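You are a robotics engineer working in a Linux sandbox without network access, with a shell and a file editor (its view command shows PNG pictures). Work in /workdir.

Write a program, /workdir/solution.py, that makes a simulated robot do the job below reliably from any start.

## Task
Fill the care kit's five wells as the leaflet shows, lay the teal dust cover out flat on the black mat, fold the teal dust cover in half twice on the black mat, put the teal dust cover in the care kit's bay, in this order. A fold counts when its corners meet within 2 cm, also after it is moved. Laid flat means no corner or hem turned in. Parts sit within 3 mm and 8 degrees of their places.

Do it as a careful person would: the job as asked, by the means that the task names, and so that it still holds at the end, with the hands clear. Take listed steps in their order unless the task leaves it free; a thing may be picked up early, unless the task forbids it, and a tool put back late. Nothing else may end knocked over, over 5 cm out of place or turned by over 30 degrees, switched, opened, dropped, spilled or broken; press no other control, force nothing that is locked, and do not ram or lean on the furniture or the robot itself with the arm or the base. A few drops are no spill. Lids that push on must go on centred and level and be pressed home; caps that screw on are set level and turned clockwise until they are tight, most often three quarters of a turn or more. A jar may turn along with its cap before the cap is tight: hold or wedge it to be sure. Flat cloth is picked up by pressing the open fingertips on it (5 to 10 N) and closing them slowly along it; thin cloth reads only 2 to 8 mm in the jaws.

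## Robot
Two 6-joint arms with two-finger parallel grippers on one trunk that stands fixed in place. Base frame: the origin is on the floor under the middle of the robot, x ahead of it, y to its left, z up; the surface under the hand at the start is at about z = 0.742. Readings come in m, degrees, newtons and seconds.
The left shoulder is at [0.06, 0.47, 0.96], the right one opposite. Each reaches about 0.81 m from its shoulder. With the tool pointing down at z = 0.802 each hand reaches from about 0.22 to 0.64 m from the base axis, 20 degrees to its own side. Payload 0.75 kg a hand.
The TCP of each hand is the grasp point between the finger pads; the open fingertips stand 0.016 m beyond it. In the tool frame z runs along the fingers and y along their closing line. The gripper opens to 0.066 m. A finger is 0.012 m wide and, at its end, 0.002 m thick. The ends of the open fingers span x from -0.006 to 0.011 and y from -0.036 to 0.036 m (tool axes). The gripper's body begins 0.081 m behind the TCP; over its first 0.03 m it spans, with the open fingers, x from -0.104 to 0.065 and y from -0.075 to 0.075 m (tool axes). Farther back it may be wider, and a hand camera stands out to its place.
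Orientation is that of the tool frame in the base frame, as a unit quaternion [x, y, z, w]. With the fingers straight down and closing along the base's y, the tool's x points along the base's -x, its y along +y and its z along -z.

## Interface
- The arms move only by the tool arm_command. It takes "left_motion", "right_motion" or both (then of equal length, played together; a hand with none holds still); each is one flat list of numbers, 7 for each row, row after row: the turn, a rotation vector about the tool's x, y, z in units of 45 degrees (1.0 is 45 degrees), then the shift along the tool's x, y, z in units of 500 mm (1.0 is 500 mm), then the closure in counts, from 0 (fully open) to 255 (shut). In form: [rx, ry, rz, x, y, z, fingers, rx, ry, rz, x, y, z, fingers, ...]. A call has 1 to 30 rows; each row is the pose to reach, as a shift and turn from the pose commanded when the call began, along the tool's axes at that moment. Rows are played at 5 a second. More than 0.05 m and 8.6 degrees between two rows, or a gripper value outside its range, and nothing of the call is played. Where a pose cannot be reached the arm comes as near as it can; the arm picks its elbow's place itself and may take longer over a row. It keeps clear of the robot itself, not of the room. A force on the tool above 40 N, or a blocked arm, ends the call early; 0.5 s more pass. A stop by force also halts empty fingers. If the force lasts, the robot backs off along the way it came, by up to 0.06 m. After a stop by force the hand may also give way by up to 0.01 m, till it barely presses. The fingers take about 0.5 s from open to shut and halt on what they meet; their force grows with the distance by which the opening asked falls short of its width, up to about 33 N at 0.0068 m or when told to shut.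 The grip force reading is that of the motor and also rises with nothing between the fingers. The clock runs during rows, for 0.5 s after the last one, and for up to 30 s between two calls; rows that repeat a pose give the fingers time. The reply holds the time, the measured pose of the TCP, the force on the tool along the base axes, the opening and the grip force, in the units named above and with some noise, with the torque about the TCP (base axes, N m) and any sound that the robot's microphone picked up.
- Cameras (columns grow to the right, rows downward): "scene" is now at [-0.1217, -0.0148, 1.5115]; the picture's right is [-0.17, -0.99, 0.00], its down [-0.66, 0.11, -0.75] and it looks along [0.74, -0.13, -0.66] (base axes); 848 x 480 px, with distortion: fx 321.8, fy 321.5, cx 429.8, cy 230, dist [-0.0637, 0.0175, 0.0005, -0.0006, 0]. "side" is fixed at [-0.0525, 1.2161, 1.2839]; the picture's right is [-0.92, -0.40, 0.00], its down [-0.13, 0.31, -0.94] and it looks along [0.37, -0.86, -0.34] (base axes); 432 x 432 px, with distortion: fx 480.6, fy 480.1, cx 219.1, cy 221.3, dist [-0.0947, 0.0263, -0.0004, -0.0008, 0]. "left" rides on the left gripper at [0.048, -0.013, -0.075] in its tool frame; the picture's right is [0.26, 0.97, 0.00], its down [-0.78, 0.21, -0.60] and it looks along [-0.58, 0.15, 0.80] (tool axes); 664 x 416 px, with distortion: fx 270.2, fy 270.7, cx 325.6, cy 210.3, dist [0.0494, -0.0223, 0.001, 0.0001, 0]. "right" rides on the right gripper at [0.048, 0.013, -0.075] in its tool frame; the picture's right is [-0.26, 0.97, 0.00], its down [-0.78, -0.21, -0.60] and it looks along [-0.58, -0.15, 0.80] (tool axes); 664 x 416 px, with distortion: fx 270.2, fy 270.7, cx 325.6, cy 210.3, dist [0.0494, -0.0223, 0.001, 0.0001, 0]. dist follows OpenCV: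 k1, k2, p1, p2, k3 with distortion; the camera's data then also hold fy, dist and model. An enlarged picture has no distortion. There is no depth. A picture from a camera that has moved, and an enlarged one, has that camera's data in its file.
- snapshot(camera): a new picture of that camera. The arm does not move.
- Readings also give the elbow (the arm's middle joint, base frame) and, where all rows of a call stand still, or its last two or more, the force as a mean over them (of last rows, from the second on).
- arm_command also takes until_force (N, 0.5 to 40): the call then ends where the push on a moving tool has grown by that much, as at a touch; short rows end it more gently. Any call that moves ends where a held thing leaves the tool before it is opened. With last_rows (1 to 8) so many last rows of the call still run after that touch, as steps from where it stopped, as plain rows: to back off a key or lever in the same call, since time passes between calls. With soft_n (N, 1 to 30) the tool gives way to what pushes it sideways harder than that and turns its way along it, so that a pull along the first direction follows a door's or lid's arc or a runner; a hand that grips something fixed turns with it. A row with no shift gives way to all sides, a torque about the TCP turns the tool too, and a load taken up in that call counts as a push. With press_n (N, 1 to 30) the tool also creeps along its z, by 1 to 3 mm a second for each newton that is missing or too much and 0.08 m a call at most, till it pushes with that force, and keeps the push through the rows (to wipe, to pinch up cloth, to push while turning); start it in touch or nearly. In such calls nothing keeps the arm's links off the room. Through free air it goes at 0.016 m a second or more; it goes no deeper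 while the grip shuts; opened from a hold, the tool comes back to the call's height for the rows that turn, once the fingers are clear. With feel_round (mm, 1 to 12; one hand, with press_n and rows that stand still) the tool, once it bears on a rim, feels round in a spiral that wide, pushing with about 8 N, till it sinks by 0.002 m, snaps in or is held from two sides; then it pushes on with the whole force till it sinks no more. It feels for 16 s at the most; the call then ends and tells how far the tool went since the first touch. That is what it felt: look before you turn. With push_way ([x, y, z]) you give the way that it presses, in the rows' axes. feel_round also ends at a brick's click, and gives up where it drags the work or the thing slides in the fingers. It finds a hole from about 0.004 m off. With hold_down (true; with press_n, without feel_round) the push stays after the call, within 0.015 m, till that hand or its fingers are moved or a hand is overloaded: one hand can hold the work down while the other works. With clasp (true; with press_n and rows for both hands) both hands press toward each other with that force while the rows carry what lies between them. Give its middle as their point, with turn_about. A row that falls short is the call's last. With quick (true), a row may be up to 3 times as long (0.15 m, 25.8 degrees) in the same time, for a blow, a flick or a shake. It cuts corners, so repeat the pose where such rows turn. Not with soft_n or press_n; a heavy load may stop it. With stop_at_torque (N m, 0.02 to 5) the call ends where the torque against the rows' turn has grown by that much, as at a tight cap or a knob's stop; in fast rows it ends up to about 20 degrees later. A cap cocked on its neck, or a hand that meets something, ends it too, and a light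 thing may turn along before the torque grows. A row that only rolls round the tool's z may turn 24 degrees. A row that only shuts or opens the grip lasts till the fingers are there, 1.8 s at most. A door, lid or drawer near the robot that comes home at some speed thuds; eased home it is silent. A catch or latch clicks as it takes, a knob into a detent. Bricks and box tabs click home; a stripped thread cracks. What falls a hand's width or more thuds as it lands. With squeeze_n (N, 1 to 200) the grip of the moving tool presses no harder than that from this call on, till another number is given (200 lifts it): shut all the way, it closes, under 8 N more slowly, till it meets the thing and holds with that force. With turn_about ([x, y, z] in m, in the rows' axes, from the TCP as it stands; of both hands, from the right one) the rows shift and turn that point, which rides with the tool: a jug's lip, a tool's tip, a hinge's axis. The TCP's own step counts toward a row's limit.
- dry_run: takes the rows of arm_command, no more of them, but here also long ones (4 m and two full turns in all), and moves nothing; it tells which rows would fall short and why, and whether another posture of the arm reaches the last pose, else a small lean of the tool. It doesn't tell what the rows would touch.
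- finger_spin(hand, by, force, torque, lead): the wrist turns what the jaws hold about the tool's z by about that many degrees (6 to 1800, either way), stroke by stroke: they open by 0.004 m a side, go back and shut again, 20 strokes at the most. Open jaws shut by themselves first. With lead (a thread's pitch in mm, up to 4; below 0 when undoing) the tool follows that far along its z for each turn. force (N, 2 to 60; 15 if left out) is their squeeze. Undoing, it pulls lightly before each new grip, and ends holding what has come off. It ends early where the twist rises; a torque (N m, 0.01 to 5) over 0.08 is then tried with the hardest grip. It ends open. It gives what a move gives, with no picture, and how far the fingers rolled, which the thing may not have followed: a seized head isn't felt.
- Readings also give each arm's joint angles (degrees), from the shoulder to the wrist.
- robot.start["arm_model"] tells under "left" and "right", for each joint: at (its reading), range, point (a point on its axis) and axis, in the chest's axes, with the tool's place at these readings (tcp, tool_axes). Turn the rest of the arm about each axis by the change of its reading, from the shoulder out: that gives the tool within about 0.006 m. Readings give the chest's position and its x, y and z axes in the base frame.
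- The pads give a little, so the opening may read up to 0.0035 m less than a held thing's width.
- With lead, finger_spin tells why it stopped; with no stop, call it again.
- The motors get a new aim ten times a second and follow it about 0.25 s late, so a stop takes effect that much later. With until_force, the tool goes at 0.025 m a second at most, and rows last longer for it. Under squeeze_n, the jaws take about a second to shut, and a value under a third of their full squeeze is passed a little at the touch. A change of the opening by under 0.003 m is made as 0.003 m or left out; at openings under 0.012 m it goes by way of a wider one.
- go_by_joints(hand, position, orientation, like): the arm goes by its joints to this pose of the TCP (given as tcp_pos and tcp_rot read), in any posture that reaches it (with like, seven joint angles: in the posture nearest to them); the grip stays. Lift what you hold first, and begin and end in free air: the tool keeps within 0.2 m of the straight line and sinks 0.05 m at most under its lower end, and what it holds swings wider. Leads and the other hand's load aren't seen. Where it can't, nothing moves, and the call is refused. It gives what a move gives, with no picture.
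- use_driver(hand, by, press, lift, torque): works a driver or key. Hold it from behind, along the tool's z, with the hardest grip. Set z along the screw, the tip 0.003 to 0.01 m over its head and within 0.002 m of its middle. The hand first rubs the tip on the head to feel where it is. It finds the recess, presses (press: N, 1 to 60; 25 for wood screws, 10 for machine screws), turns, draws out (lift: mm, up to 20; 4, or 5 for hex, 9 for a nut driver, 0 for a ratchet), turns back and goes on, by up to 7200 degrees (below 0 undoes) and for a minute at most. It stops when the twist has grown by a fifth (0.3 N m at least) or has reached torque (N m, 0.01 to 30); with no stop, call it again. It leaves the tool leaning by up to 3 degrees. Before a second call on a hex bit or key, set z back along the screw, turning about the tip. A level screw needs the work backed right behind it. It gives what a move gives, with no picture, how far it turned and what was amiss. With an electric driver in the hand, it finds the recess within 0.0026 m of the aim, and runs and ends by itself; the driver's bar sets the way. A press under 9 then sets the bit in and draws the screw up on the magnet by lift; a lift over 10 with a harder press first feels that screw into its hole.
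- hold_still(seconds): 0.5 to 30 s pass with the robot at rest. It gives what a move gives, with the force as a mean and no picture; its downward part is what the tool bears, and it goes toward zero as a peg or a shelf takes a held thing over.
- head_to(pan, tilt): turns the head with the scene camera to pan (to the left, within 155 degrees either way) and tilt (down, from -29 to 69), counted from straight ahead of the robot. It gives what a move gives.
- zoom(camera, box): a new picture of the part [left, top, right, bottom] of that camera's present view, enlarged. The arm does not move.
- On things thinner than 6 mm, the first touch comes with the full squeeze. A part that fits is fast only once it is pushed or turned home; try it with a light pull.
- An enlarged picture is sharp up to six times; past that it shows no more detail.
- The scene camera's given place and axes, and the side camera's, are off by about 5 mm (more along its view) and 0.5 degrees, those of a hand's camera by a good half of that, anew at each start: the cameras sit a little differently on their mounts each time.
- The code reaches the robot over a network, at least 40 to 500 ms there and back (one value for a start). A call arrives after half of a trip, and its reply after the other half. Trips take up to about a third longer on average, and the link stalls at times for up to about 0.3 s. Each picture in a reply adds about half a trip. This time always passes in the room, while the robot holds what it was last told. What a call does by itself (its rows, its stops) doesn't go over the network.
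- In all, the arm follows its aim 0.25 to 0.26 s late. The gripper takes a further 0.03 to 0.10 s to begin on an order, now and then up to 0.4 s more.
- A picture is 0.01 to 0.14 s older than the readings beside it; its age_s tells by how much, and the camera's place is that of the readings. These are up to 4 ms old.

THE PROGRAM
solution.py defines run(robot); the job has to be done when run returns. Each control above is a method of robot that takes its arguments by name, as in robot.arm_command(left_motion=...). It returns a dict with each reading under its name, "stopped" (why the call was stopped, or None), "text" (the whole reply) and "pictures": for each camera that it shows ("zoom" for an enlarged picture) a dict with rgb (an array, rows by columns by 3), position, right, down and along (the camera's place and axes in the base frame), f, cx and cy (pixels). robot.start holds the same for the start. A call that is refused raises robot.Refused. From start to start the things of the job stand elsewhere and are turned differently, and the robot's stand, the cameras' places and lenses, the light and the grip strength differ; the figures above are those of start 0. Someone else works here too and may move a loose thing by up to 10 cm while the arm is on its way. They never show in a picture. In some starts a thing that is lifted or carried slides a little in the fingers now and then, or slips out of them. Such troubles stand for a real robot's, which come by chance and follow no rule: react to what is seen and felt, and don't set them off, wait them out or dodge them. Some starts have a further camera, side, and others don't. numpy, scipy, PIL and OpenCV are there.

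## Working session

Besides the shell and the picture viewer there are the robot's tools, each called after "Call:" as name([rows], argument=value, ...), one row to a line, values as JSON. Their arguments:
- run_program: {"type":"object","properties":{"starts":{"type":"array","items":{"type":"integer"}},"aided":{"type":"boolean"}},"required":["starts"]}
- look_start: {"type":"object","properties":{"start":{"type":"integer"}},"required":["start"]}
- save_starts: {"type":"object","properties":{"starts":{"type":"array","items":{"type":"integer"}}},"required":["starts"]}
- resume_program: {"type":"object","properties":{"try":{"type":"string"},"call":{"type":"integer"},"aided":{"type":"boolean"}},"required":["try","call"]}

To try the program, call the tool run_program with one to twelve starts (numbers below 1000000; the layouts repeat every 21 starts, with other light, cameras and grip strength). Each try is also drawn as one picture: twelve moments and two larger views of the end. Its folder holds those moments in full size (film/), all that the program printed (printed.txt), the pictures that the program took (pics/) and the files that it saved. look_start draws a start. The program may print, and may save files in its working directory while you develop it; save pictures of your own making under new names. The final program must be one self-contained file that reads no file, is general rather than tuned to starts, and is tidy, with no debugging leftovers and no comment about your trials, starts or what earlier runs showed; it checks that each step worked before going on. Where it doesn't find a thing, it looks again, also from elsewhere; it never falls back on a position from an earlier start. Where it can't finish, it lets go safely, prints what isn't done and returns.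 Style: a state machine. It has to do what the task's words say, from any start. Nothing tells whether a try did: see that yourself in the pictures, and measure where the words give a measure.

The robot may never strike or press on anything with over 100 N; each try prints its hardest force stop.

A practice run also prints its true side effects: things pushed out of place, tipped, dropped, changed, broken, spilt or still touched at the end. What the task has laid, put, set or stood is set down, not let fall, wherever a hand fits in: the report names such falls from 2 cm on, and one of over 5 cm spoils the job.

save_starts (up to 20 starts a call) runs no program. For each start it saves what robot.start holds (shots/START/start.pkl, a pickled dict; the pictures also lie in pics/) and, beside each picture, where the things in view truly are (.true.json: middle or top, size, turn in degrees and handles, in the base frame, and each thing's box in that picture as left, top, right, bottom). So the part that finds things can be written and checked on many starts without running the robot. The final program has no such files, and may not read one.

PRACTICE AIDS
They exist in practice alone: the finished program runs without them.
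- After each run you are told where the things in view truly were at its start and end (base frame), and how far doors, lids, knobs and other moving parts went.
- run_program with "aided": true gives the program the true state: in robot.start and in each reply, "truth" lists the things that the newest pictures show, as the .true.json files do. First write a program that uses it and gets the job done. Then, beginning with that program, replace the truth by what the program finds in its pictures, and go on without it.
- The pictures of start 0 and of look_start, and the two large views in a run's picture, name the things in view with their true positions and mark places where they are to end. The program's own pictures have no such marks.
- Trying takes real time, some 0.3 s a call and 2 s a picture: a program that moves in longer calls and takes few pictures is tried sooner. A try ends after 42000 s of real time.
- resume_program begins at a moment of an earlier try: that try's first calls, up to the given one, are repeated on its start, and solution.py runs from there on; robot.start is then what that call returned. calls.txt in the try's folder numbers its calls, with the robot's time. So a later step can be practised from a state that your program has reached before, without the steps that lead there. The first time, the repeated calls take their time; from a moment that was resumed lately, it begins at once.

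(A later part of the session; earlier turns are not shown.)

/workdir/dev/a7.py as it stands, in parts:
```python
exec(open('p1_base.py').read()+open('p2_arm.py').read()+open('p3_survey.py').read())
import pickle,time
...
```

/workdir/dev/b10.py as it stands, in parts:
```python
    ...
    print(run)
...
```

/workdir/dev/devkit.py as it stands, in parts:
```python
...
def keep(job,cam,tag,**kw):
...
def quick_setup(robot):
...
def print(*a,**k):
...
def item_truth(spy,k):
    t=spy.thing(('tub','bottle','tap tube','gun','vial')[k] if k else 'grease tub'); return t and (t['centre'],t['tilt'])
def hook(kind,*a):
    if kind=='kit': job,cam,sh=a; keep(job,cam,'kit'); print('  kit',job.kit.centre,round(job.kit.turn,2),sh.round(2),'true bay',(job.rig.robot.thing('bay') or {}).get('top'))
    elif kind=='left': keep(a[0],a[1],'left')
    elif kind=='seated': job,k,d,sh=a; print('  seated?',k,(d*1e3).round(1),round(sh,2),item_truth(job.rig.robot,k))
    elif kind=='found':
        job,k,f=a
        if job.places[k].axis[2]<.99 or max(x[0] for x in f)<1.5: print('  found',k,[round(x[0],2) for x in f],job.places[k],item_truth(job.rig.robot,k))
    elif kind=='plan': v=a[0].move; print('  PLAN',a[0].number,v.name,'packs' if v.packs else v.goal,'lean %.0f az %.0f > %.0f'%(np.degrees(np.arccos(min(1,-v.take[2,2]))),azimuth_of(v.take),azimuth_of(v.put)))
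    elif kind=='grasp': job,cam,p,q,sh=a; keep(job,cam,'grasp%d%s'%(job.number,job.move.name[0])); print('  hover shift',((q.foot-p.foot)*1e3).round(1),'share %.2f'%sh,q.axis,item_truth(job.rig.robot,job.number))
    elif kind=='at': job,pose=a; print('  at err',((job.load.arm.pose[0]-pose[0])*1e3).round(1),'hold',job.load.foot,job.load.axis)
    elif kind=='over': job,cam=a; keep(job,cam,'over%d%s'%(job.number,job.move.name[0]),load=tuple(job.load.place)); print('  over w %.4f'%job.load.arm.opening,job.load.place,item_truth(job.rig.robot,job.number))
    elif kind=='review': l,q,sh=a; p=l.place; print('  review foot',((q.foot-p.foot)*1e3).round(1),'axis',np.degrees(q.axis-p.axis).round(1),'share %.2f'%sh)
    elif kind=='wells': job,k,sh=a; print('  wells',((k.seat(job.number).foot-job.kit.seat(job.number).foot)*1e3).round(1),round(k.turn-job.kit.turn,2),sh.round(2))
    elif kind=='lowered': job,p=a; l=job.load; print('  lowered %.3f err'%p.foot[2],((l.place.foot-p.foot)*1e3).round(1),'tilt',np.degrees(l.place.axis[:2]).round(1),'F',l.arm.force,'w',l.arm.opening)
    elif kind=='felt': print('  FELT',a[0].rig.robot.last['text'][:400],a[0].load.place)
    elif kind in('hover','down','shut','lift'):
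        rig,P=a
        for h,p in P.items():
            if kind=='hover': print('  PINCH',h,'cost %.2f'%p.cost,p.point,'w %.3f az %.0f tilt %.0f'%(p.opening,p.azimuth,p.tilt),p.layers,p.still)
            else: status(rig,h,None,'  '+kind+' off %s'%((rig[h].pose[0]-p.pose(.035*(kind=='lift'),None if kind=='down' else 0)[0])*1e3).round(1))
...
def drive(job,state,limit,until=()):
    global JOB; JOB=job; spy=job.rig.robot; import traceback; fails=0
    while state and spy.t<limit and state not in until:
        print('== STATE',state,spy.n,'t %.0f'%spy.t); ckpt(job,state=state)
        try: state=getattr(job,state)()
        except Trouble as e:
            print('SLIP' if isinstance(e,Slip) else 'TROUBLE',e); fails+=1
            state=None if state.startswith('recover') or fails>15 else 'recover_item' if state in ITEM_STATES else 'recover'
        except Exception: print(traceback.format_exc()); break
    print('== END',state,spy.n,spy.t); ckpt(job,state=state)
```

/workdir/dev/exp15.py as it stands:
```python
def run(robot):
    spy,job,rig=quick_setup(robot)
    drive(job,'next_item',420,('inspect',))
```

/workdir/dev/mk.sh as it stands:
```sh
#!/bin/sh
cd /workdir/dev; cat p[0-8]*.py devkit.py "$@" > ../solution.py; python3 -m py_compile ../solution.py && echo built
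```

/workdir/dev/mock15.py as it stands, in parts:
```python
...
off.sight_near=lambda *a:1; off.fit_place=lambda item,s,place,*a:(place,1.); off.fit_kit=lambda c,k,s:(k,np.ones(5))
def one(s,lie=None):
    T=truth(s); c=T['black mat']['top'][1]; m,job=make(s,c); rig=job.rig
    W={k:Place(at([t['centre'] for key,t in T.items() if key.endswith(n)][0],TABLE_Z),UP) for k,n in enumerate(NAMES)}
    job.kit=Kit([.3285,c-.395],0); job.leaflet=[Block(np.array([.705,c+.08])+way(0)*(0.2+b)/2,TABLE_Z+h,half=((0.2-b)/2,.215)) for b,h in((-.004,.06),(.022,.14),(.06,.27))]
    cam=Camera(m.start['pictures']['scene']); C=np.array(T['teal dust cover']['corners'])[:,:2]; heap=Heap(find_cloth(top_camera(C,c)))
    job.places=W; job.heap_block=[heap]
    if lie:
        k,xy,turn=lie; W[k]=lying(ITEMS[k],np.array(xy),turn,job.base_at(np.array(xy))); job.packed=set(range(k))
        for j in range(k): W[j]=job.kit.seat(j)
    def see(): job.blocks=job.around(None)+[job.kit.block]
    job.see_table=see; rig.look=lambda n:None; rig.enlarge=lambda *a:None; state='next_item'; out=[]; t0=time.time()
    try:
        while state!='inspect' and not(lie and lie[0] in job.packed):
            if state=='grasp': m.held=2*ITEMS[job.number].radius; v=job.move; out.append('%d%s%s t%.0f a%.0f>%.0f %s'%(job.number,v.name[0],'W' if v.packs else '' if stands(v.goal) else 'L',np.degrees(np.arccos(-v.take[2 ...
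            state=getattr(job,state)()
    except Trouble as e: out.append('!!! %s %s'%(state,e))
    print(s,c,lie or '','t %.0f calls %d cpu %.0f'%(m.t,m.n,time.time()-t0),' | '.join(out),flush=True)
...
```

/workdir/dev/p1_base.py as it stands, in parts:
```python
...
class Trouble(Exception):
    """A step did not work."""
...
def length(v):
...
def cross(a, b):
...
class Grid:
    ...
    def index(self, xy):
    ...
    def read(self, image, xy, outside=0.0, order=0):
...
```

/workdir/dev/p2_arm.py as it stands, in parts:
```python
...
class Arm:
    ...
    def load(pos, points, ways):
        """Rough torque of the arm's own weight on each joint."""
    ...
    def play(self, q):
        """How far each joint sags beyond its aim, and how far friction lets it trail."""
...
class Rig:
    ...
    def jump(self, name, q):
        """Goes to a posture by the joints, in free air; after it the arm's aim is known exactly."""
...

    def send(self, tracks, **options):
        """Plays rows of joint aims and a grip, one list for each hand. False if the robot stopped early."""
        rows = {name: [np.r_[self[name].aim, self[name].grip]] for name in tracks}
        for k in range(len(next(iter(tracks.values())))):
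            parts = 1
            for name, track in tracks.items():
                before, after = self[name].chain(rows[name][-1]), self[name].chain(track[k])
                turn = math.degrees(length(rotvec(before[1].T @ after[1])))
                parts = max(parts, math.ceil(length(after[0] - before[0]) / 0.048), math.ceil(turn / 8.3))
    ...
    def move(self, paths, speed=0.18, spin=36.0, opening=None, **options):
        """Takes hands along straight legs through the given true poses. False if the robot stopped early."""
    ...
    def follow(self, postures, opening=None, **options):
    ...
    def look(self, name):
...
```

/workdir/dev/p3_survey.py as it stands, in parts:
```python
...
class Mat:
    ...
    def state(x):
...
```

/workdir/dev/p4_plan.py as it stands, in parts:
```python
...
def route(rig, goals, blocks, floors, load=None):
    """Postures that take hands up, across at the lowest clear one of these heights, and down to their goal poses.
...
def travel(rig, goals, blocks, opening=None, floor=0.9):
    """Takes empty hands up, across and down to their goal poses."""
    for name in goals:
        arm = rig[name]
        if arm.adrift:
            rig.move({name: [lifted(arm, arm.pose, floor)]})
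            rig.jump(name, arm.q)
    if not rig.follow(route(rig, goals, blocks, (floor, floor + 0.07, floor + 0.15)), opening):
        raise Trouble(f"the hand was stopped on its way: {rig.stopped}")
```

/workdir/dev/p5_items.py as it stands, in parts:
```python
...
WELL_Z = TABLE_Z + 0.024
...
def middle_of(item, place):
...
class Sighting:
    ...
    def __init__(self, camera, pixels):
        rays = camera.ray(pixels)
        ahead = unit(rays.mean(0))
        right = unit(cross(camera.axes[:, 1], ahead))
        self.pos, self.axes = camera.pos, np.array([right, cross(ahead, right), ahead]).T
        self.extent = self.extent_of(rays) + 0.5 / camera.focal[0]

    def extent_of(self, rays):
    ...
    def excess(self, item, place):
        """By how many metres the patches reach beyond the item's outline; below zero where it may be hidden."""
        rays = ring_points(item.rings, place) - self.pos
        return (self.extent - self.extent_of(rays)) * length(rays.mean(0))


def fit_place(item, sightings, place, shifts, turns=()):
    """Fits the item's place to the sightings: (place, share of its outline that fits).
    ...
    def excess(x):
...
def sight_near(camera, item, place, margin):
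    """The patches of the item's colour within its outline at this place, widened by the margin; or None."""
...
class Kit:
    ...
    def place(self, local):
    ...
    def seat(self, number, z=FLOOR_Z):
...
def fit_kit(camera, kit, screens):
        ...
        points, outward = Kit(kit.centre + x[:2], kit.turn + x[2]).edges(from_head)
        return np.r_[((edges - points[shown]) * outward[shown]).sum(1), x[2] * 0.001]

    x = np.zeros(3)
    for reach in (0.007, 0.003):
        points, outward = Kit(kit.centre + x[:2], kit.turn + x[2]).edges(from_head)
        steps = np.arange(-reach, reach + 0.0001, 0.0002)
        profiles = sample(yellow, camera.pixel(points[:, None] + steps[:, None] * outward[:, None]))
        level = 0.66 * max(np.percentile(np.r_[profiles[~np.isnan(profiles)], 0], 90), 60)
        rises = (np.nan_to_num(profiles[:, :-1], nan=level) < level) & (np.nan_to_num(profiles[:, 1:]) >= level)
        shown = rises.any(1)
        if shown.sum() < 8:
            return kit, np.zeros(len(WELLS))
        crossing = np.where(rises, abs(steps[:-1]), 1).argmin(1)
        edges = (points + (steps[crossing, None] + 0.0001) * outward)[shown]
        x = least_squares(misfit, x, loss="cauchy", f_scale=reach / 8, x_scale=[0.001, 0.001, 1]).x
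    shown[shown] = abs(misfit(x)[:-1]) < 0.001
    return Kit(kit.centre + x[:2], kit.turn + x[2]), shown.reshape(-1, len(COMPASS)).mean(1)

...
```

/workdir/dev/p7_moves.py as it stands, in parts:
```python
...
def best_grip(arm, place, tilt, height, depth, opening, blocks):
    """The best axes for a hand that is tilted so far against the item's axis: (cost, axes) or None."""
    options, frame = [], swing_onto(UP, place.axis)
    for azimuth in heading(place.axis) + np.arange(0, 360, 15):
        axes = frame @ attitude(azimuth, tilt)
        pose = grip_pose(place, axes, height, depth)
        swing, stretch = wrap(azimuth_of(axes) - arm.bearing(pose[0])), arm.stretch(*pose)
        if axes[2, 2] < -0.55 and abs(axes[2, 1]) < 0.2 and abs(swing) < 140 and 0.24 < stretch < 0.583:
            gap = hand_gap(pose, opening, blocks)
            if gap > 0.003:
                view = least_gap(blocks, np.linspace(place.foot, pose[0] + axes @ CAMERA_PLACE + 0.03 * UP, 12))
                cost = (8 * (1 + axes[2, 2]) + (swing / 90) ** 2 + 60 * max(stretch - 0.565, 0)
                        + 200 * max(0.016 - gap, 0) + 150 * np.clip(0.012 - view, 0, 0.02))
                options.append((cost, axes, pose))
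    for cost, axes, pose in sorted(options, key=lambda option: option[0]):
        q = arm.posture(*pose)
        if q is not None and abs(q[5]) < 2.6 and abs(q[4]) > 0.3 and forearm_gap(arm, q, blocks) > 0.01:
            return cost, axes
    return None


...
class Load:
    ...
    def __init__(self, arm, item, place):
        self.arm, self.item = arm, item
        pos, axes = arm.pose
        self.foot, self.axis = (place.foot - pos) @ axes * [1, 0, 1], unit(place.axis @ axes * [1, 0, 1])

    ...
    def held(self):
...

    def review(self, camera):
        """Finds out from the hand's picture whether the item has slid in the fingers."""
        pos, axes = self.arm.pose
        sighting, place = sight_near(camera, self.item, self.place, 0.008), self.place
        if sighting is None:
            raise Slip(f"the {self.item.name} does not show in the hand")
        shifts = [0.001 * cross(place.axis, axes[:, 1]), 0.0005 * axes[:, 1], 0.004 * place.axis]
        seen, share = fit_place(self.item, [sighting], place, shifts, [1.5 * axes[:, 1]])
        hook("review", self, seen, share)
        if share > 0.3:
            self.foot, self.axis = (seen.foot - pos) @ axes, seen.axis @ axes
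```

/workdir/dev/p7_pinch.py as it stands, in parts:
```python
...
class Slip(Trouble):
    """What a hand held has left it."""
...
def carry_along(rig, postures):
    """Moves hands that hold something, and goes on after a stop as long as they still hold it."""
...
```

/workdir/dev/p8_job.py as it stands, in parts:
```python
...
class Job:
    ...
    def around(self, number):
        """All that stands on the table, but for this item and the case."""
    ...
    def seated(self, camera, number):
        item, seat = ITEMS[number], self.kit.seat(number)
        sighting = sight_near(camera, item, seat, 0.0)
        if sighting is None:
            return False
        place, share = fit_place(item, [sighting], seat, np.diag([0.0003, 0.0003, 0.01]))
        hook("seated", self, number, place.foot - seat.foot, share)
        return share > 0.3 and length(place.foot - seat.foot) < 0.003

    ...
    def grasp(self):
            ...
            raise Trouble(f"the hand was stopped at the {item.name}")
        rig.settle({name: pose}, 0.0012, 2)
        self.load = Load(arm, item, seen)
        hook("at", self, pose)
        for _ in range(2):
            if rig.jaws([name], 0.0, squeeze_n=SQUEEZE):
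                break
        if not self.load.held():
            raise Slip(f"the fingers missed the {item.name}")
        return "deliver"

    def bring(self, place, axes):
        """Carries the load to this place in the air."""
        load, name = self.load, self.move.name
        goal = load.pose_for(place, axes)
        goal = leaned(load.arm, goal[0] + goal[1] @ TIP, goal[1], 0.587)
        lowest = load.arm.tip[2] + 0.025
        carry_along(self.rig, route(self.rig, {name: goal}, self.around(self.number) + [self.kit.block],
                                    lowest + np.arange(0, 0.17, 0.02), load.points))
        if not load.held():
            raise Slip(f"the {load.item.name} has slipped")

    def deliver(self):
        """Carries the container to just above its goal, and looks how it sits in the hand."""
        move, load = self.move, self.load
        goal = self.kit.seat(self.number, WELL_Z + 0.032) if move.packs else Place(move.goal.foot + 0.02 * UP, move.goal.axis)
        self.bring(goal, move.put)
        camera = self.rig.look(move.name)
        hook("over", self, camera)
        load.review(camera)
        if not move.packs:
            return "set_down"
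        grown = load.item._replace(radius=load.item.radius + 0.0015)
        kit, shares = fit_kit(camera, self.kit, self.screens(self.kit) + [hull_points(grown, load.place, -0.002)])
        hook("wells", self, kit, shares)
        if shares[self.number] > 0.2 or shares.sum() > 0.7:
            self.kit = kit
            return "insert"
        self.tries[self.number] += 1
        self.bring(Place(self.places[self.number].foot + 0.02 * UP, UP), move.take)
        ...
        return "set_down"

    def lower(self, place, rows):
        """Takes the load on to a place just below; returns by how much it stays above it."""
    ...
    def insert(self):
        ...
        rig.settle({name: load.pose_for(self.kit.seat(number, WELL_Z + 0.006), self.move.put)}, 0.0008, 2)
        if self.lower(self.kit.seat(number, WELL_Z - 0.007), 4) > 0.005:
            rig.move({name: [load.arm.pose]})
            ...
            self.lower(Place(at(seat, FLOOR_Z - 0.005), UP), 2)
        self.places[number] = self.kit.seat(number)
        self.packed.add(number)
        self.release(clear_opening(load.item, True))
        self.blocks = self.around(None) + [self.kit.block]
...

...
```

View /workdir/pics/a.png

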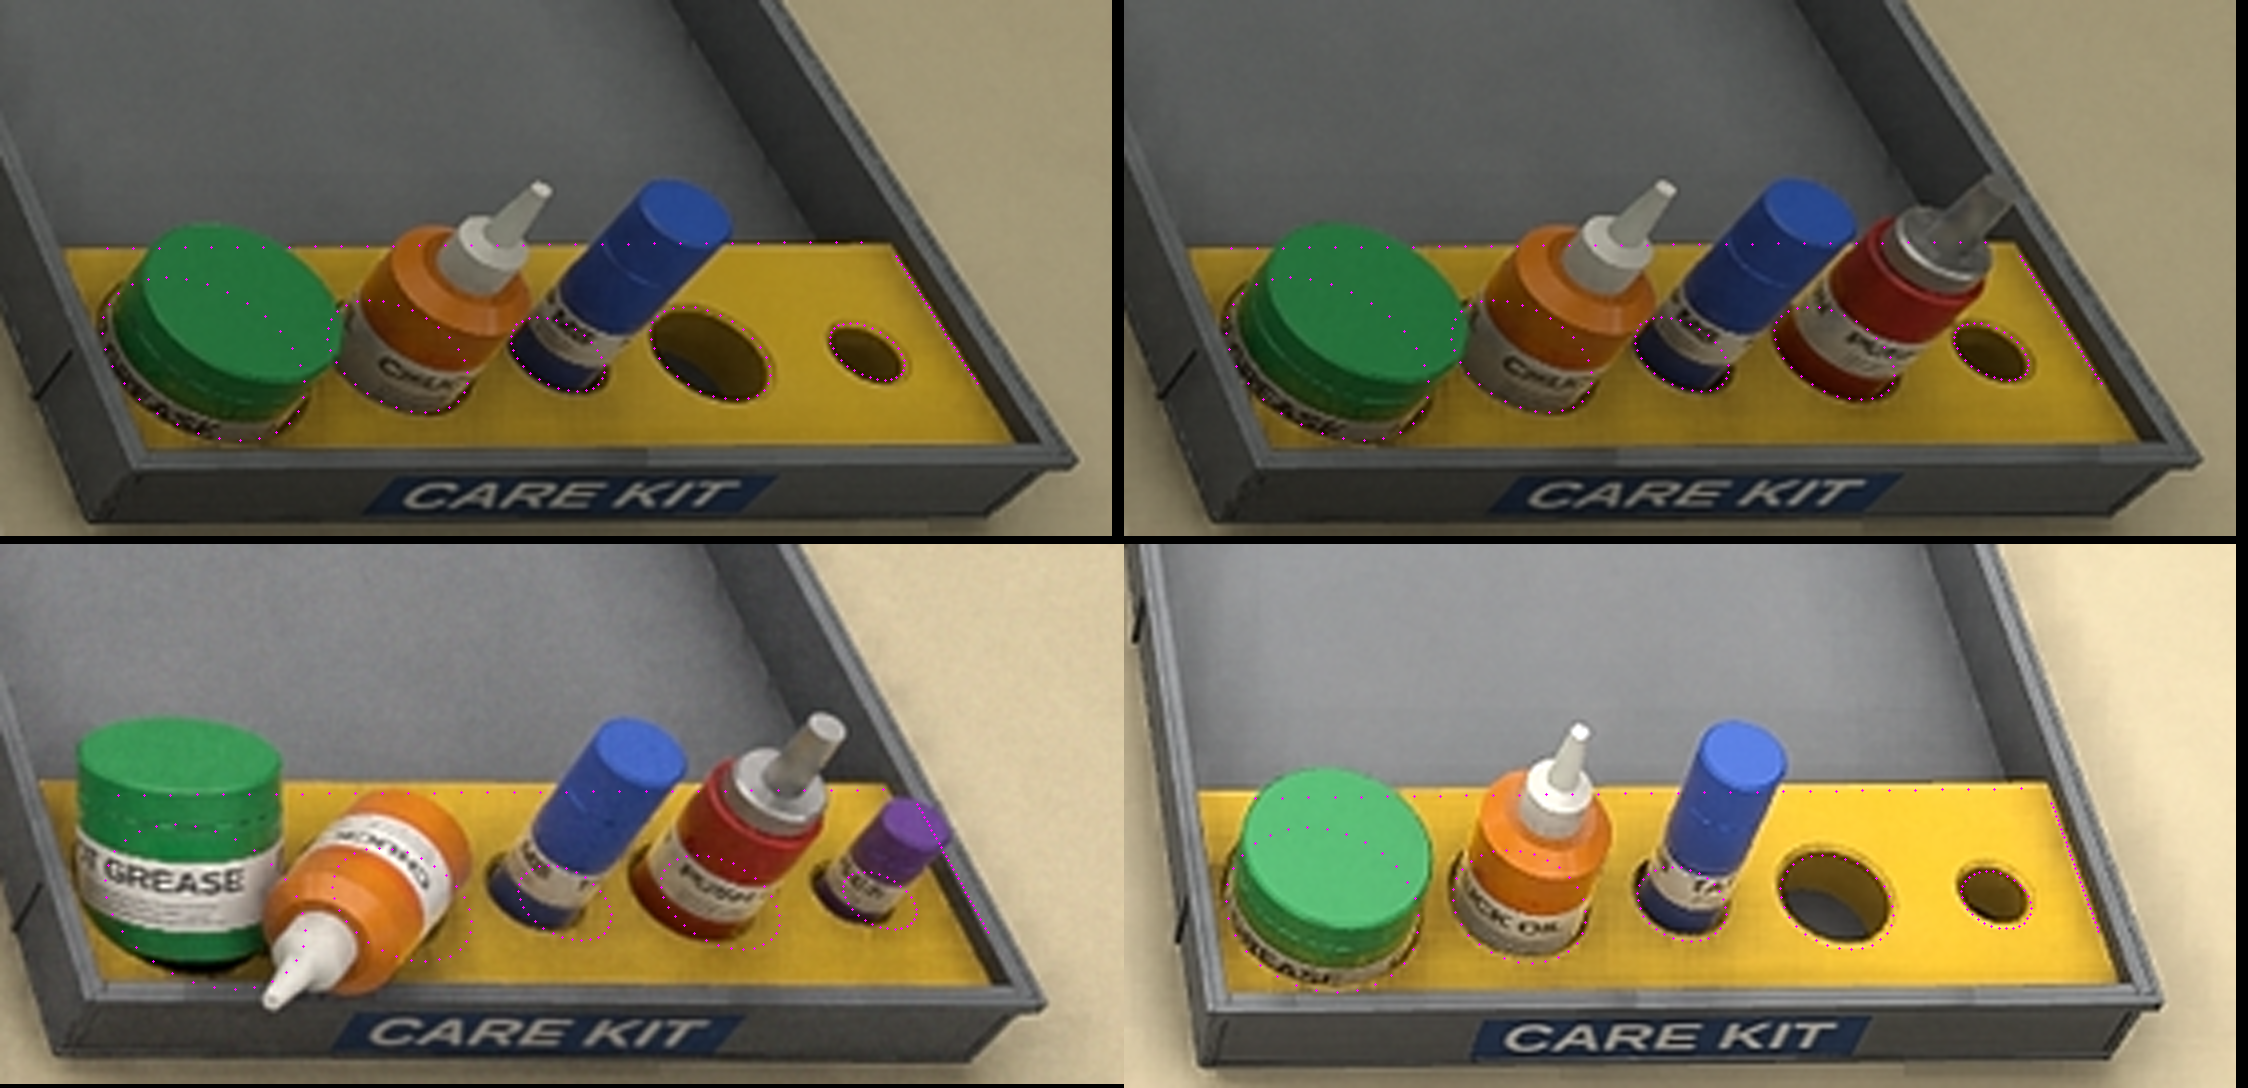

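```bash
cd /workdir/dev; python3 - <<'E'
s=open('p5_items.py').read()
s=s.replace('''        level = 0.66 * max(np.percentile(np.r_[profiles[~np.isnan(profiles)], 0], 90), 60)
        rises = (np.nan_to_num(profiles[:, :-1], nan=level) < level) & (np.nan_to_num(profiles[:, 1:]) >= level)
''','''        peaks = np.nan_to_num(profiles).max(1)
        level = 0.66 * np.maximum(peaks, max(0.55 * np.percentile(peaks, 90), 50))[:, None]
        rises = (np.nan_to_num(profiles[:, :-1], nan=255) < level) & (np.nan_to_num(profiles[:, 1:]) >= level)
''')
open('p5_items.py','w').write(s)
E
python3 b10.py | cut -c1-200 | awk 'NR<8||NR>12&&NR<21||NR>24&&NR<31||NR>38'
```

```text
027_start0
8 [3.9 5.2] 0.34 [1. 1. 1. 1. 1. 1. 1.] 
34 [4.1 5.6] 0.16 [0.3 1.  1.  1.  1.  0.8 1. ] 0*t0 [0 0 0] 0.57
63 [4.  5.6] 0.3 [0.3 0.5 1.  1.  1.  0.6 1. ] 0*t0 [0 0 0] 0.57 | 1*t0 [ 0  0 -1] 0.47
95 [3.5 5.4] 0.31 [0.2 0.5 0.6 1.  1.  0.5 1. ] 0*t0 [0 0 0] 0.57 | 1*t0 [0 0 0] 0.47 | 2*t0 [0 0 2] 0.53
132 [3.4 5.4] 0.38 [0.1 0.4 0.5 1.  1.  0.5 1. ] 0*t54 [2 4 2] -0.03 | 1*t0 [0 1 0] 0.47 | 2*t0 [0 0 2] 0.53
148 [4.2 4.8] 0.66 [1.  0.5 0.5 1.  1.  0.7 1. ] 1*t0 [0 1 0] 0.47 | 2*t0 [0 0 2] 0.53
027_start2
8 [-0.2  1.1] 0.42 [0.9 1.  1.  1.  1.  1.  0.3] 
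26 [-0.1  0.9] 0.4 [0.2 0.8 1.  1.  1.  0.8 0.7] 0*t0 [0 0 2] 0.53
56 [-0.2  0.6] 0.3 [0.2 0.3 0.7 1.  1.  0.5 1. ] 0*t0 [0 0 2] 0.53 | 1*t0 [1 0 0] 0.50
83 [-0.4  0.7] 0.38 [0.2 0.4 0.4 0.8 1.  0.4 1. ] 0*t0 [1 1 2] 0.53 | 1*t0 [0 0 1] 0.47 | 2*t0 [1 1 2] 0.53
85 [-0.3  0.6] 0.34 [0.2 0.4 0.4 0.8 1.  0.4 1. ] 0*t0 [1 0 2] 0.53 | 1*t0 [0 0 1] 0.47 | 2*t0 [1 1 2] 0.53
87 [-0.3  0.6] 0.34 [0.3 0.4 0.4 0.8 1.  0.4 1. ] 0*t0 [0 0 2] 0.53 | 1*t0 [0 0 1] 0.47 | 2*t0 [1 1 2] 0.53
113 [-0.1 -0.6] 0.18 [0.2 0.3 0.4 0.5 0.9 0.2 1. ] 0*t0 [1 1 2] 0.53 | 1*t0 [0 0 1] 0.50 | 2*t0 [1 1 1] 0.53 | 3*t0 [2 1 0] 0.40
027_start5
8 [3.5 1.7] 0.26 [0.9 1.  1.  1.  1.  1.  0.8] 
37 [3.4 2.1] 0.8 [0.2 0.8 1.  1.  1.  0.7 0.9] 0*t30 [ 1  2 19] 0.23
50 [3.4 2.2] 0.79 [0.2 0.8 1.  1.  1.  0.7 1. ] 0*t30 [ 1  2 19] 0.20
66 [3.4 1.2] -0.44 [0.2 0.9 1.  1.  1.  0.7 1. ] 0*t34 [ 1  1 18] 0.20
72 [3.4 1.1] -0.45 [0.2 0.9 1.  1.  1.  0.7 1. ] 0*t34 [ 1  1 18] 0.20
212 [3.2 1.3] -0.47 [0.2 0.1 0.5 0.5 1.  0.3 1. ] 0*t34 [ 1  2 19] 0.20 | 1 [  0   0 -12] 0.60 | 2*t0 [0 0 1] 0.50 | 3*t0 [ 1  1 -5] 0.43
218 [3.3 1.3] -0.49 [0.1 0.1 0.5 0.5 1.  0.3 1. ] 0*t34 [ 1  2 19] 0.23 | 1 [  0   0 -12] 0.57 | 2*t0 [0 0 1] 0.50 | 3*t0 [ 1  1 -4] 0.43
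224 [3.2 1.2] -0.51 [0.2 0.1 0.5 0.5 1.  0.3 1. ] 0*t34 [ 1  2 19] 0.23 | 1 [  0   0 -12] 0.60 | 2*t0 [0 0 1] 0.50 | 3*t0 [ 1  1 -4] 0.43
253 [ 3.1 -0.1] -0.88 [0.2 0.1 0.4 0.5 0.5 0.3 0.4] 0*t34 [ 1  1 18] 0.20 | 1 [  0   0 -12] 0.57 | 2*t0 [0 0 1] 0.50 | 3*t0 [ 1  1 -3] 0.43 | 4*t0 [0 0 1] 0.53
```

```bash
cd /workdir/dev; python3 - <<'E'
s=open('p7_moves.py').read()
i=s.index('    def review(self, camera):')
s=s[:i]+'''    def sight(self, camera):
        sighting = sight_near(camera, self.item, self.place, 0.008)
        if sighting is None:
            raise Slip(f"the {self.item.name} does not show in the hand")
        return sighting

    def remember(self, camera):
        """Notes how the item shows in the hand while it still sits as it was gripped."""
        self.bias = self.sight(camera).excess(self.item, self.place).clip(-0.003, 0.003)

    def review(self, camera):
        """Finds out from the hand's picture whether the item has slid in the fingers, and where to."""
        (pos, axes), place, sighting = self.arm.pose, self.place, self.sight(camera)
        sighting.bias = self.bias
        miss = sighting.excess(self.item, place)
        shifts = [0.002 * cross(place.axis, axes[:, 1]), 0.0005 * axes[:, 1], 0.005 * place.axis]
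        seen, share = fit_place(self.item, [sighting], place, shifts, [3 * axes[:, 1]])
        hook("review", self, seen, share, miss)
        if share < 0.3 or (np.mean(abs(miss) < 0.0008) > 0.55 and miss.max() < 0.0025):
            return False
        self.foot, self.axis = (seen.foot - pos) @ axes, seen.axis @ axes
        return True
'''
s=s.replace("        self.arm, self.item = arm, item\n","        self.arm, self.item, self.bias = arm, item, 0.0\n")
s=s.replace("abs(q[4]) > 0.3","q[4] > 0.3")
open('p7_moves.py','w').write(s)

s=open('p5_items.py').read()
s=s.replace("        self.extent = self.extent_of(rays) + 0.5 / camera.focal[0]\n","        self.extent, self.bias = self.extent_of(rays) + 0.5 / camera.focal[0], 0.0\n")
s=s.replace("* length(rays.mean(0))\n","* length(rays.mean(0)) - self.bias\n")
open('p5_items.py','w').write(s)

s=open('p7_pinch.py').read()
s=s.replace("abs(q[4]) > 0.3","q[4] > 0.3")
open('p7_pinch.py','w').write(s)

s=open('p2_arm.py').read()
s=s.replace('''    def send(self, tracks, **options):''','''    def arrive(self, postures):
        """Checks, in free air, that the hands have come to the ends of these tracks, and sets them right if not."""
        for name, track in postures.items():
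            arm, limit = self[name], self[name].play(track[-1])[1] + 0.012
            if (abs(arm.q - track[-1]) > limit).any():
                hook("astray", self, name, track[-1])
                self.jump(name, track[-1])
                if (abs(arm.q - track[-1]) > 1.5 * limit).any():
                    raise Trouble(f"the {name} hand is held up on its way")

    def send(self, tracks, **options):''')
open('p2_arm.py','w').write(s)

s=open('p4_plan.py').read()
s=s.replace('''    if not rig.follow(route(rig, goals, blocks, (floor, floor + 0.07, floor + 0.15)), opening):
        raise Trouble(f"the hand was stopped on its way: {rig.stopped}")
''','''    postures = route(rig, goals, blocks, (floor, floor + 0.07, floor + 0.15))
    if not rig.follow(postures, opening):
        raise Trouble(f"the hand was stopped on its way: {rig.stopped}")
    rig.arrive(postures)
''')
open('p4_plan.py','w').write(s)

s=open('p8_job.py').read()
s=s.replace("np.diag([0.0003, 0.0003, 0.01])","np.diag([0.0007, 0.0007, 0.01])")
s=s.replace("return share > 0.3 and length(place.foot - seat.foot) < 0.003","return share > 0.3 and length(place.foot - seat.foot) < 0.007")
s=s.replace('''            raise Slip(f"the fingers missed the {item.name}")
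''','''            raise Slip(f"the fingers missed the {item.name}")
        camera = rig.look(name)
        hook("held", self, camera)
        self.load.remember(camera)
''')
s=s.replace('''        carry_along(self.rig, route(self.rig, {name: goal}, self.around(self.number) + [self.kit.block],
                                    lowest + np.arange(0, 0.17, 0.02), load.points))
        if not load.held():
            raise Slip(f"the {load.item.name} has slipped")
''','''        postures = route(self.rig, {name: goal}, self.around(self.number) + [self.kit.block],
                         lowest + np.arange(0, 0.17, 0.02), load.points)
        carry_along(self.rig, postures)
        if not load.held():
            raise Slip(f"the {load.item.name} has slipped")
        self.rig.arrive(postures)
''')
s=s.replace("if shares[self.number] > 0.2 or shares.sum() > 0.7:","if shares[self.number] > 0.4 or shares.sum() > 0.8:")
s=s.replace("if self.lower(self.kit.seat(number, WELL_Z - 0.007), 4) > 0.005:","if self.lower(self.kit.seat(number, WELL_Z - 0.007), 4) > 0.0037:")
s=s.replace('''        self.places[number] = self.kit.seat(number)
        self.packed.add(number)
''','''        hook("home", self)
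        self.places[number] = self.kit.seat(number)
        self.packed.add(number)
''')
open('p8_job.py','w').write(s)

s=open('devkit.py').read()
s=s.replace("""    elif kind=='review': l,q,sh=a; p=l.place; print('  review foot',((q.foot-p.foot)*1e3).round(1),'axis',np.degrees(q.axis-p.axis).round(1),'share %.2f'%sh)""",
"""    elif kind=='review': l,q,sh,m=a; p=l.place; print('  review foot',((q.foot-p.foot)*1e3).round(1),'axis',np.degrees(q.axis-p.axis).round(1),'share %.2f still %.2f max %.1f min %.1f'%(sh,np.mean(abs(m)<.0008),m.max()*1e3,m.min()*1e3))
    elif kind in('held','home'):
        job=a[0]; cam=a[1] if kind=='held' else job.rig.look(job.move.name); keep(job,cam,'%s%d%s'%(kind,job.number,job.move.name[0]),load=tuple(job.load.place)); print('  ',kind,in_hand(job))
    elif kind=='astray': rig,h,q=a; print('  ASTRAY',h,np.degrees(rig[h].q-q).round(1))""")
s=s.replace("job.load.place,item_truth(job.rig.robot,job.number))\n    elif kind=='review'","in_hand(job))\n    elif kind=='review'")
s=s.replace("def hook(kind,*a):","""def in_hand(job):
    t=item_truth(job.rig.robot,job.number); l=job.load
    return t and 'true-believed %s tilt %s believed %.1f'%(((np.array(t[0])-middle_of(l.item,l.place))*1e3).round(0),t[1],np.degrees(np.arccos(min(1,l.place.axis[2]))))
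def hook(kind,*a):""")
s=s.replace("elif kind=='seated': job,k,d,sh=a; print(","elif kind=='seated' and (length(a[2])>.004 or a[3]<.38): job,k,d,sh=a; print(")
s=s.replace("            state=None if state.startswith('recover') or fails>15","            state=None if state.startswith('recover') or fails>9")
open('devkit.py','w').write(s)
open('exp15.py','w').write('''def run(robot):
    spy,job,rig=quick_setup(robot); t0=spy.t
    drive(job,'next_item',t0+380,('inspect',))
    if len(job.packed)==5: drive(job,'inspect',spy.t+230,('fold_once',))
''')
E
grep -n "def hook" -A3 mock15.py | head; python3 mock15.py all 0 2>&1 | tail -25; cd ..; ./mk.sh exp15.py
```

```text
Traceback (most recent call last):
  File "/workdir/dev/mock15.py", line 29, in <module>
    for s in range(int(sys.argv[2]),21,2): one(s)
                                           ~~~^^^
  File "/workdir/dev/mock15.py", line 25, in one
    state=getattr(job,state)()
  File "/workdir/dev/p8_job.py", line 235, in grasp
    self.load.remember(camera)
    ~~~~~~~~~~~~~~~~~~^^^^^^^^
  File "/workdir/dev/p7_moves.py", line 99, in remember
    self.bias = self.sight(camera).excess(self.item, self.place).clip(-0.003, 0.003)
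                ^^^^^^^^^^^^^^^^^^^^^^^^^
AttributeError: 'int' object has no attribute 'excess'
bash: ./mk.sh: No such file or directory
```

```bash
cd /workdir/dev; grep -n "review" mock15.py; sed -i 's/Load.review *=/Load.remember=Load.review=/' mock15.py; python3 mock15.py all 0 2>&1 | cut -c1-220 | tail -12; ./mk.sh exp15.py
```

```text
  File "/workdir/dev/mock15.py", line 29, in <module>
    for s in range(int(sys.argv[2]),21,2): one(s)
                                           ~~~^^^
  File "/workdir/dev/mock15.py", line 25, in one
    state=getattr(job,state)()
  File "/workdir/dev/p8_job.py", line 235, in grasp
    self.load.remember(camera)
    ~~~~~~~~~~~~~~~~~~^^^^^^^^
  File "/workdir/dev/p7_moves.py", line 99, in remember
    self.bias = self.sight(camera).excess(self.item, self.place).clip(-0.003, 0.003)
                ^^^^^^^^^^^^^^^^^^^^^^^^^
AttributeError: 'int' object has no attribute 'excess'
built
```

```bash
cd /workdir/dev; sed -i 's/^def one(/Load.remember=lambda s,c:None\ndef one(/' mock15.py; python3 mock15.py all 0 2>&1 | cut -c1-220 | tail -12
```

```text
  File "/workdir/dev/mock15.py", line 30, in <module>
    for s in range(int(sys.argv[2]),21,2): one(s)
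                                           ~~~^^^
  File "/workdir/dev/mock15.py", line 26, in one
    state=getattr(job,state)()
  File "/workdir/dev/p8_job.py", line 258, in deliver
    load.review(camera)
    ~~~~~~~~~~~^^^^^^^^
  File "/workdir/dev/p7_moves.py", line 104, in review
    sighting.bias = self.bias
    ^^^^^^^^^^^^^
AttributeError: 'int' object has no attribute 'bias' and no __dict__ for setting new attributes
```

```bash
cd /workdir/dev; sed -i 's/^Load.remember=/Load.review=Load.remember=/' mock15.py; python3 mock15.py all 0 2>&1 | cut -c1-220 | tail -12
```

```text
0 0.12  t 198 calls 92 cpu 7 0l t0 a-15>0 [ 0.33 -0.03] | 0rW t0 a45>45  | 1l t0 a30>-60 [ 0.31 -0.03] | 1rW t0 a60>75  | 2l t0 a0>-60 [ 0.31 -0.03] | 2rW t0 a60>90  | 3l t0 a-15>-60 [ 0.31 -0.03] | 3rW t10 a60>60  | 4l 
2 -0.18  t 190 calls 85 cpu 7 0rW t20 a60>60  | 1l t0 a-30>-60 [ 0.33 -0.01] | 1rW t0 a60>-75  | 2l t0 a-45>-60 [ 0.33 -0.01] | 2rW t10 a60>75  | 3l t0 a-15>-60 [0.33 0.01] | 3rW t0 a60>-75  | 4l t10 a-30>-60 [0.33 0.01]
4 -0.08  t 202 calls 92 cpu 7 0l t10 a-15>-60 [ 0.33 -0.01] | 0rW t0 a60>15  | 1l t0 a-75>-60 [ 0.33 -0.01] | 1rW t0 a60>75  | 2l t0 a-30>-60 [ 0.33 -0.01] | 2rW t10 a60>75  | 3l t0 a-30>-60 [ 0.33 -0.01] | 3rW t10 a60>6
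6 0.12  t 197 calls 92 cpu 8 0l t0 a0>-60 [ 0.33 -0.01] | 0rW t0 a60>45  | 1l t0 a0>-60 [ 0.33 -0.01] | 1rW t0 a60>75  | 2l t0 a15>-60 [ 0.33 -0.01] | 2rW t0 a60>90  | 3l t0 a15>-60 [ 0.33 -0.01] | 3rW t10 a60>60  | 4l t
8 0.12  t 200 calls 92 cpu 8 0l t0 a0>-60 [ 0.33 -0.01] | 0rW t0 a60>45  | 1l t0 a15>-60 [ 0.33 -0.01] | 1rW t0 a60>75  | 2l t0 a0>-60 [ 0.33 -0.01] | 2rW t0 a60>90  | 3l t10 a0>-60 [ 0.33 -0.01] | 3rW t10 a60>60  | 4l t
10 -0.08  t 202 calls 92 cpu 7 0l t0 a-15>-60 [0.33 0.01] | 0rW t0 a60>15  | 1l t0 a-30>-60 [0.33 0.01] | 1rW t0 a60>75  | 2l t0 a-45>-60 [0.33 0.01] | 2rW t10 a60>75  | 3l t0 a-30>-60 [0.33 0.01] | 3rW t10 a60>60  | 4l 
12 -0.08  t 201 calls 92 cpu 7 0l t0 a-15>-60 [ 0.33 -0.03] | 0rW t0 a60>15  | 1l t0 a-30>-60 [ 0.31 -0.03] | 1rW t0 a60>75  | 2l t0 a-15>-60 [ 0.31 -0.03] | 2rW t10 a60>75  | 3l t20 a-15>-60 [ 0.31 -0.03] | 3rW t10 a60>
14 -0.08  t 203 calls 92 cpu 7 0l t0 a-30>-60 [ 0.33 -0.01] | 0rW t0 a60>15  | 1l t30 a-15>-60 [ 0.33 -0.01] | 1rW t0 a60>75  | 2l t0 a-15>-60 [ 0.33 -0.01] | 2rW t10 a60>75  | 3l t0 a-30>-60 [ 0.33 -0.01] | 3rW t10 a60>
16 -0.08  t 202 calls 92 cpu 7 0l t0 a-45>-60 [ 0.33 -0.01] | 0rW t0 a60>15  | 1l t0 a-30>-60 [ 0.33 -0.01] | 1rW t0 a60>75  | 2l t0 a-45>-60 [ 0.33 -0.01] | 2rW t10 a60>75  | 3l t0 a-30>-60 [ 0.33 -0.01] | 3rW t10 a60>6
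18 -0.08  t 201 calls 92 cpu 8 0l t0 a-30>-60 [0.33 0.01] | 0rW t0 a60>15  | 1l t0 a-30>-60 [0.33 0.01] | 1rW t0 a60>75  | 2l t0 a-30>-60 [0.33 0.01] | 2rW t10 a60>75  | 3l t0 a-15>-60 [0.33 0.01] | 3rW t10 a60>60  | 4l 
20 -0.08  t 203 calls 92 cpu 7 0l t10 a-30>-60 [ 0.33 -0.03] | 0rW t0 a60>15  | 1l t20 a-30>-60 [ 0.31 -0.03] | 1rW t0 a60>75  | 2l t0 a-30>-60 [ 0.31 -0.03] | 2rW t10 a60>75  | 3l t0 a-15>-60 [ 0.31 -0.03] | 3rW t10 a60
```

```bash
cd /workdir/dev; ./mk.sh exp15.py
```

```text
built
```

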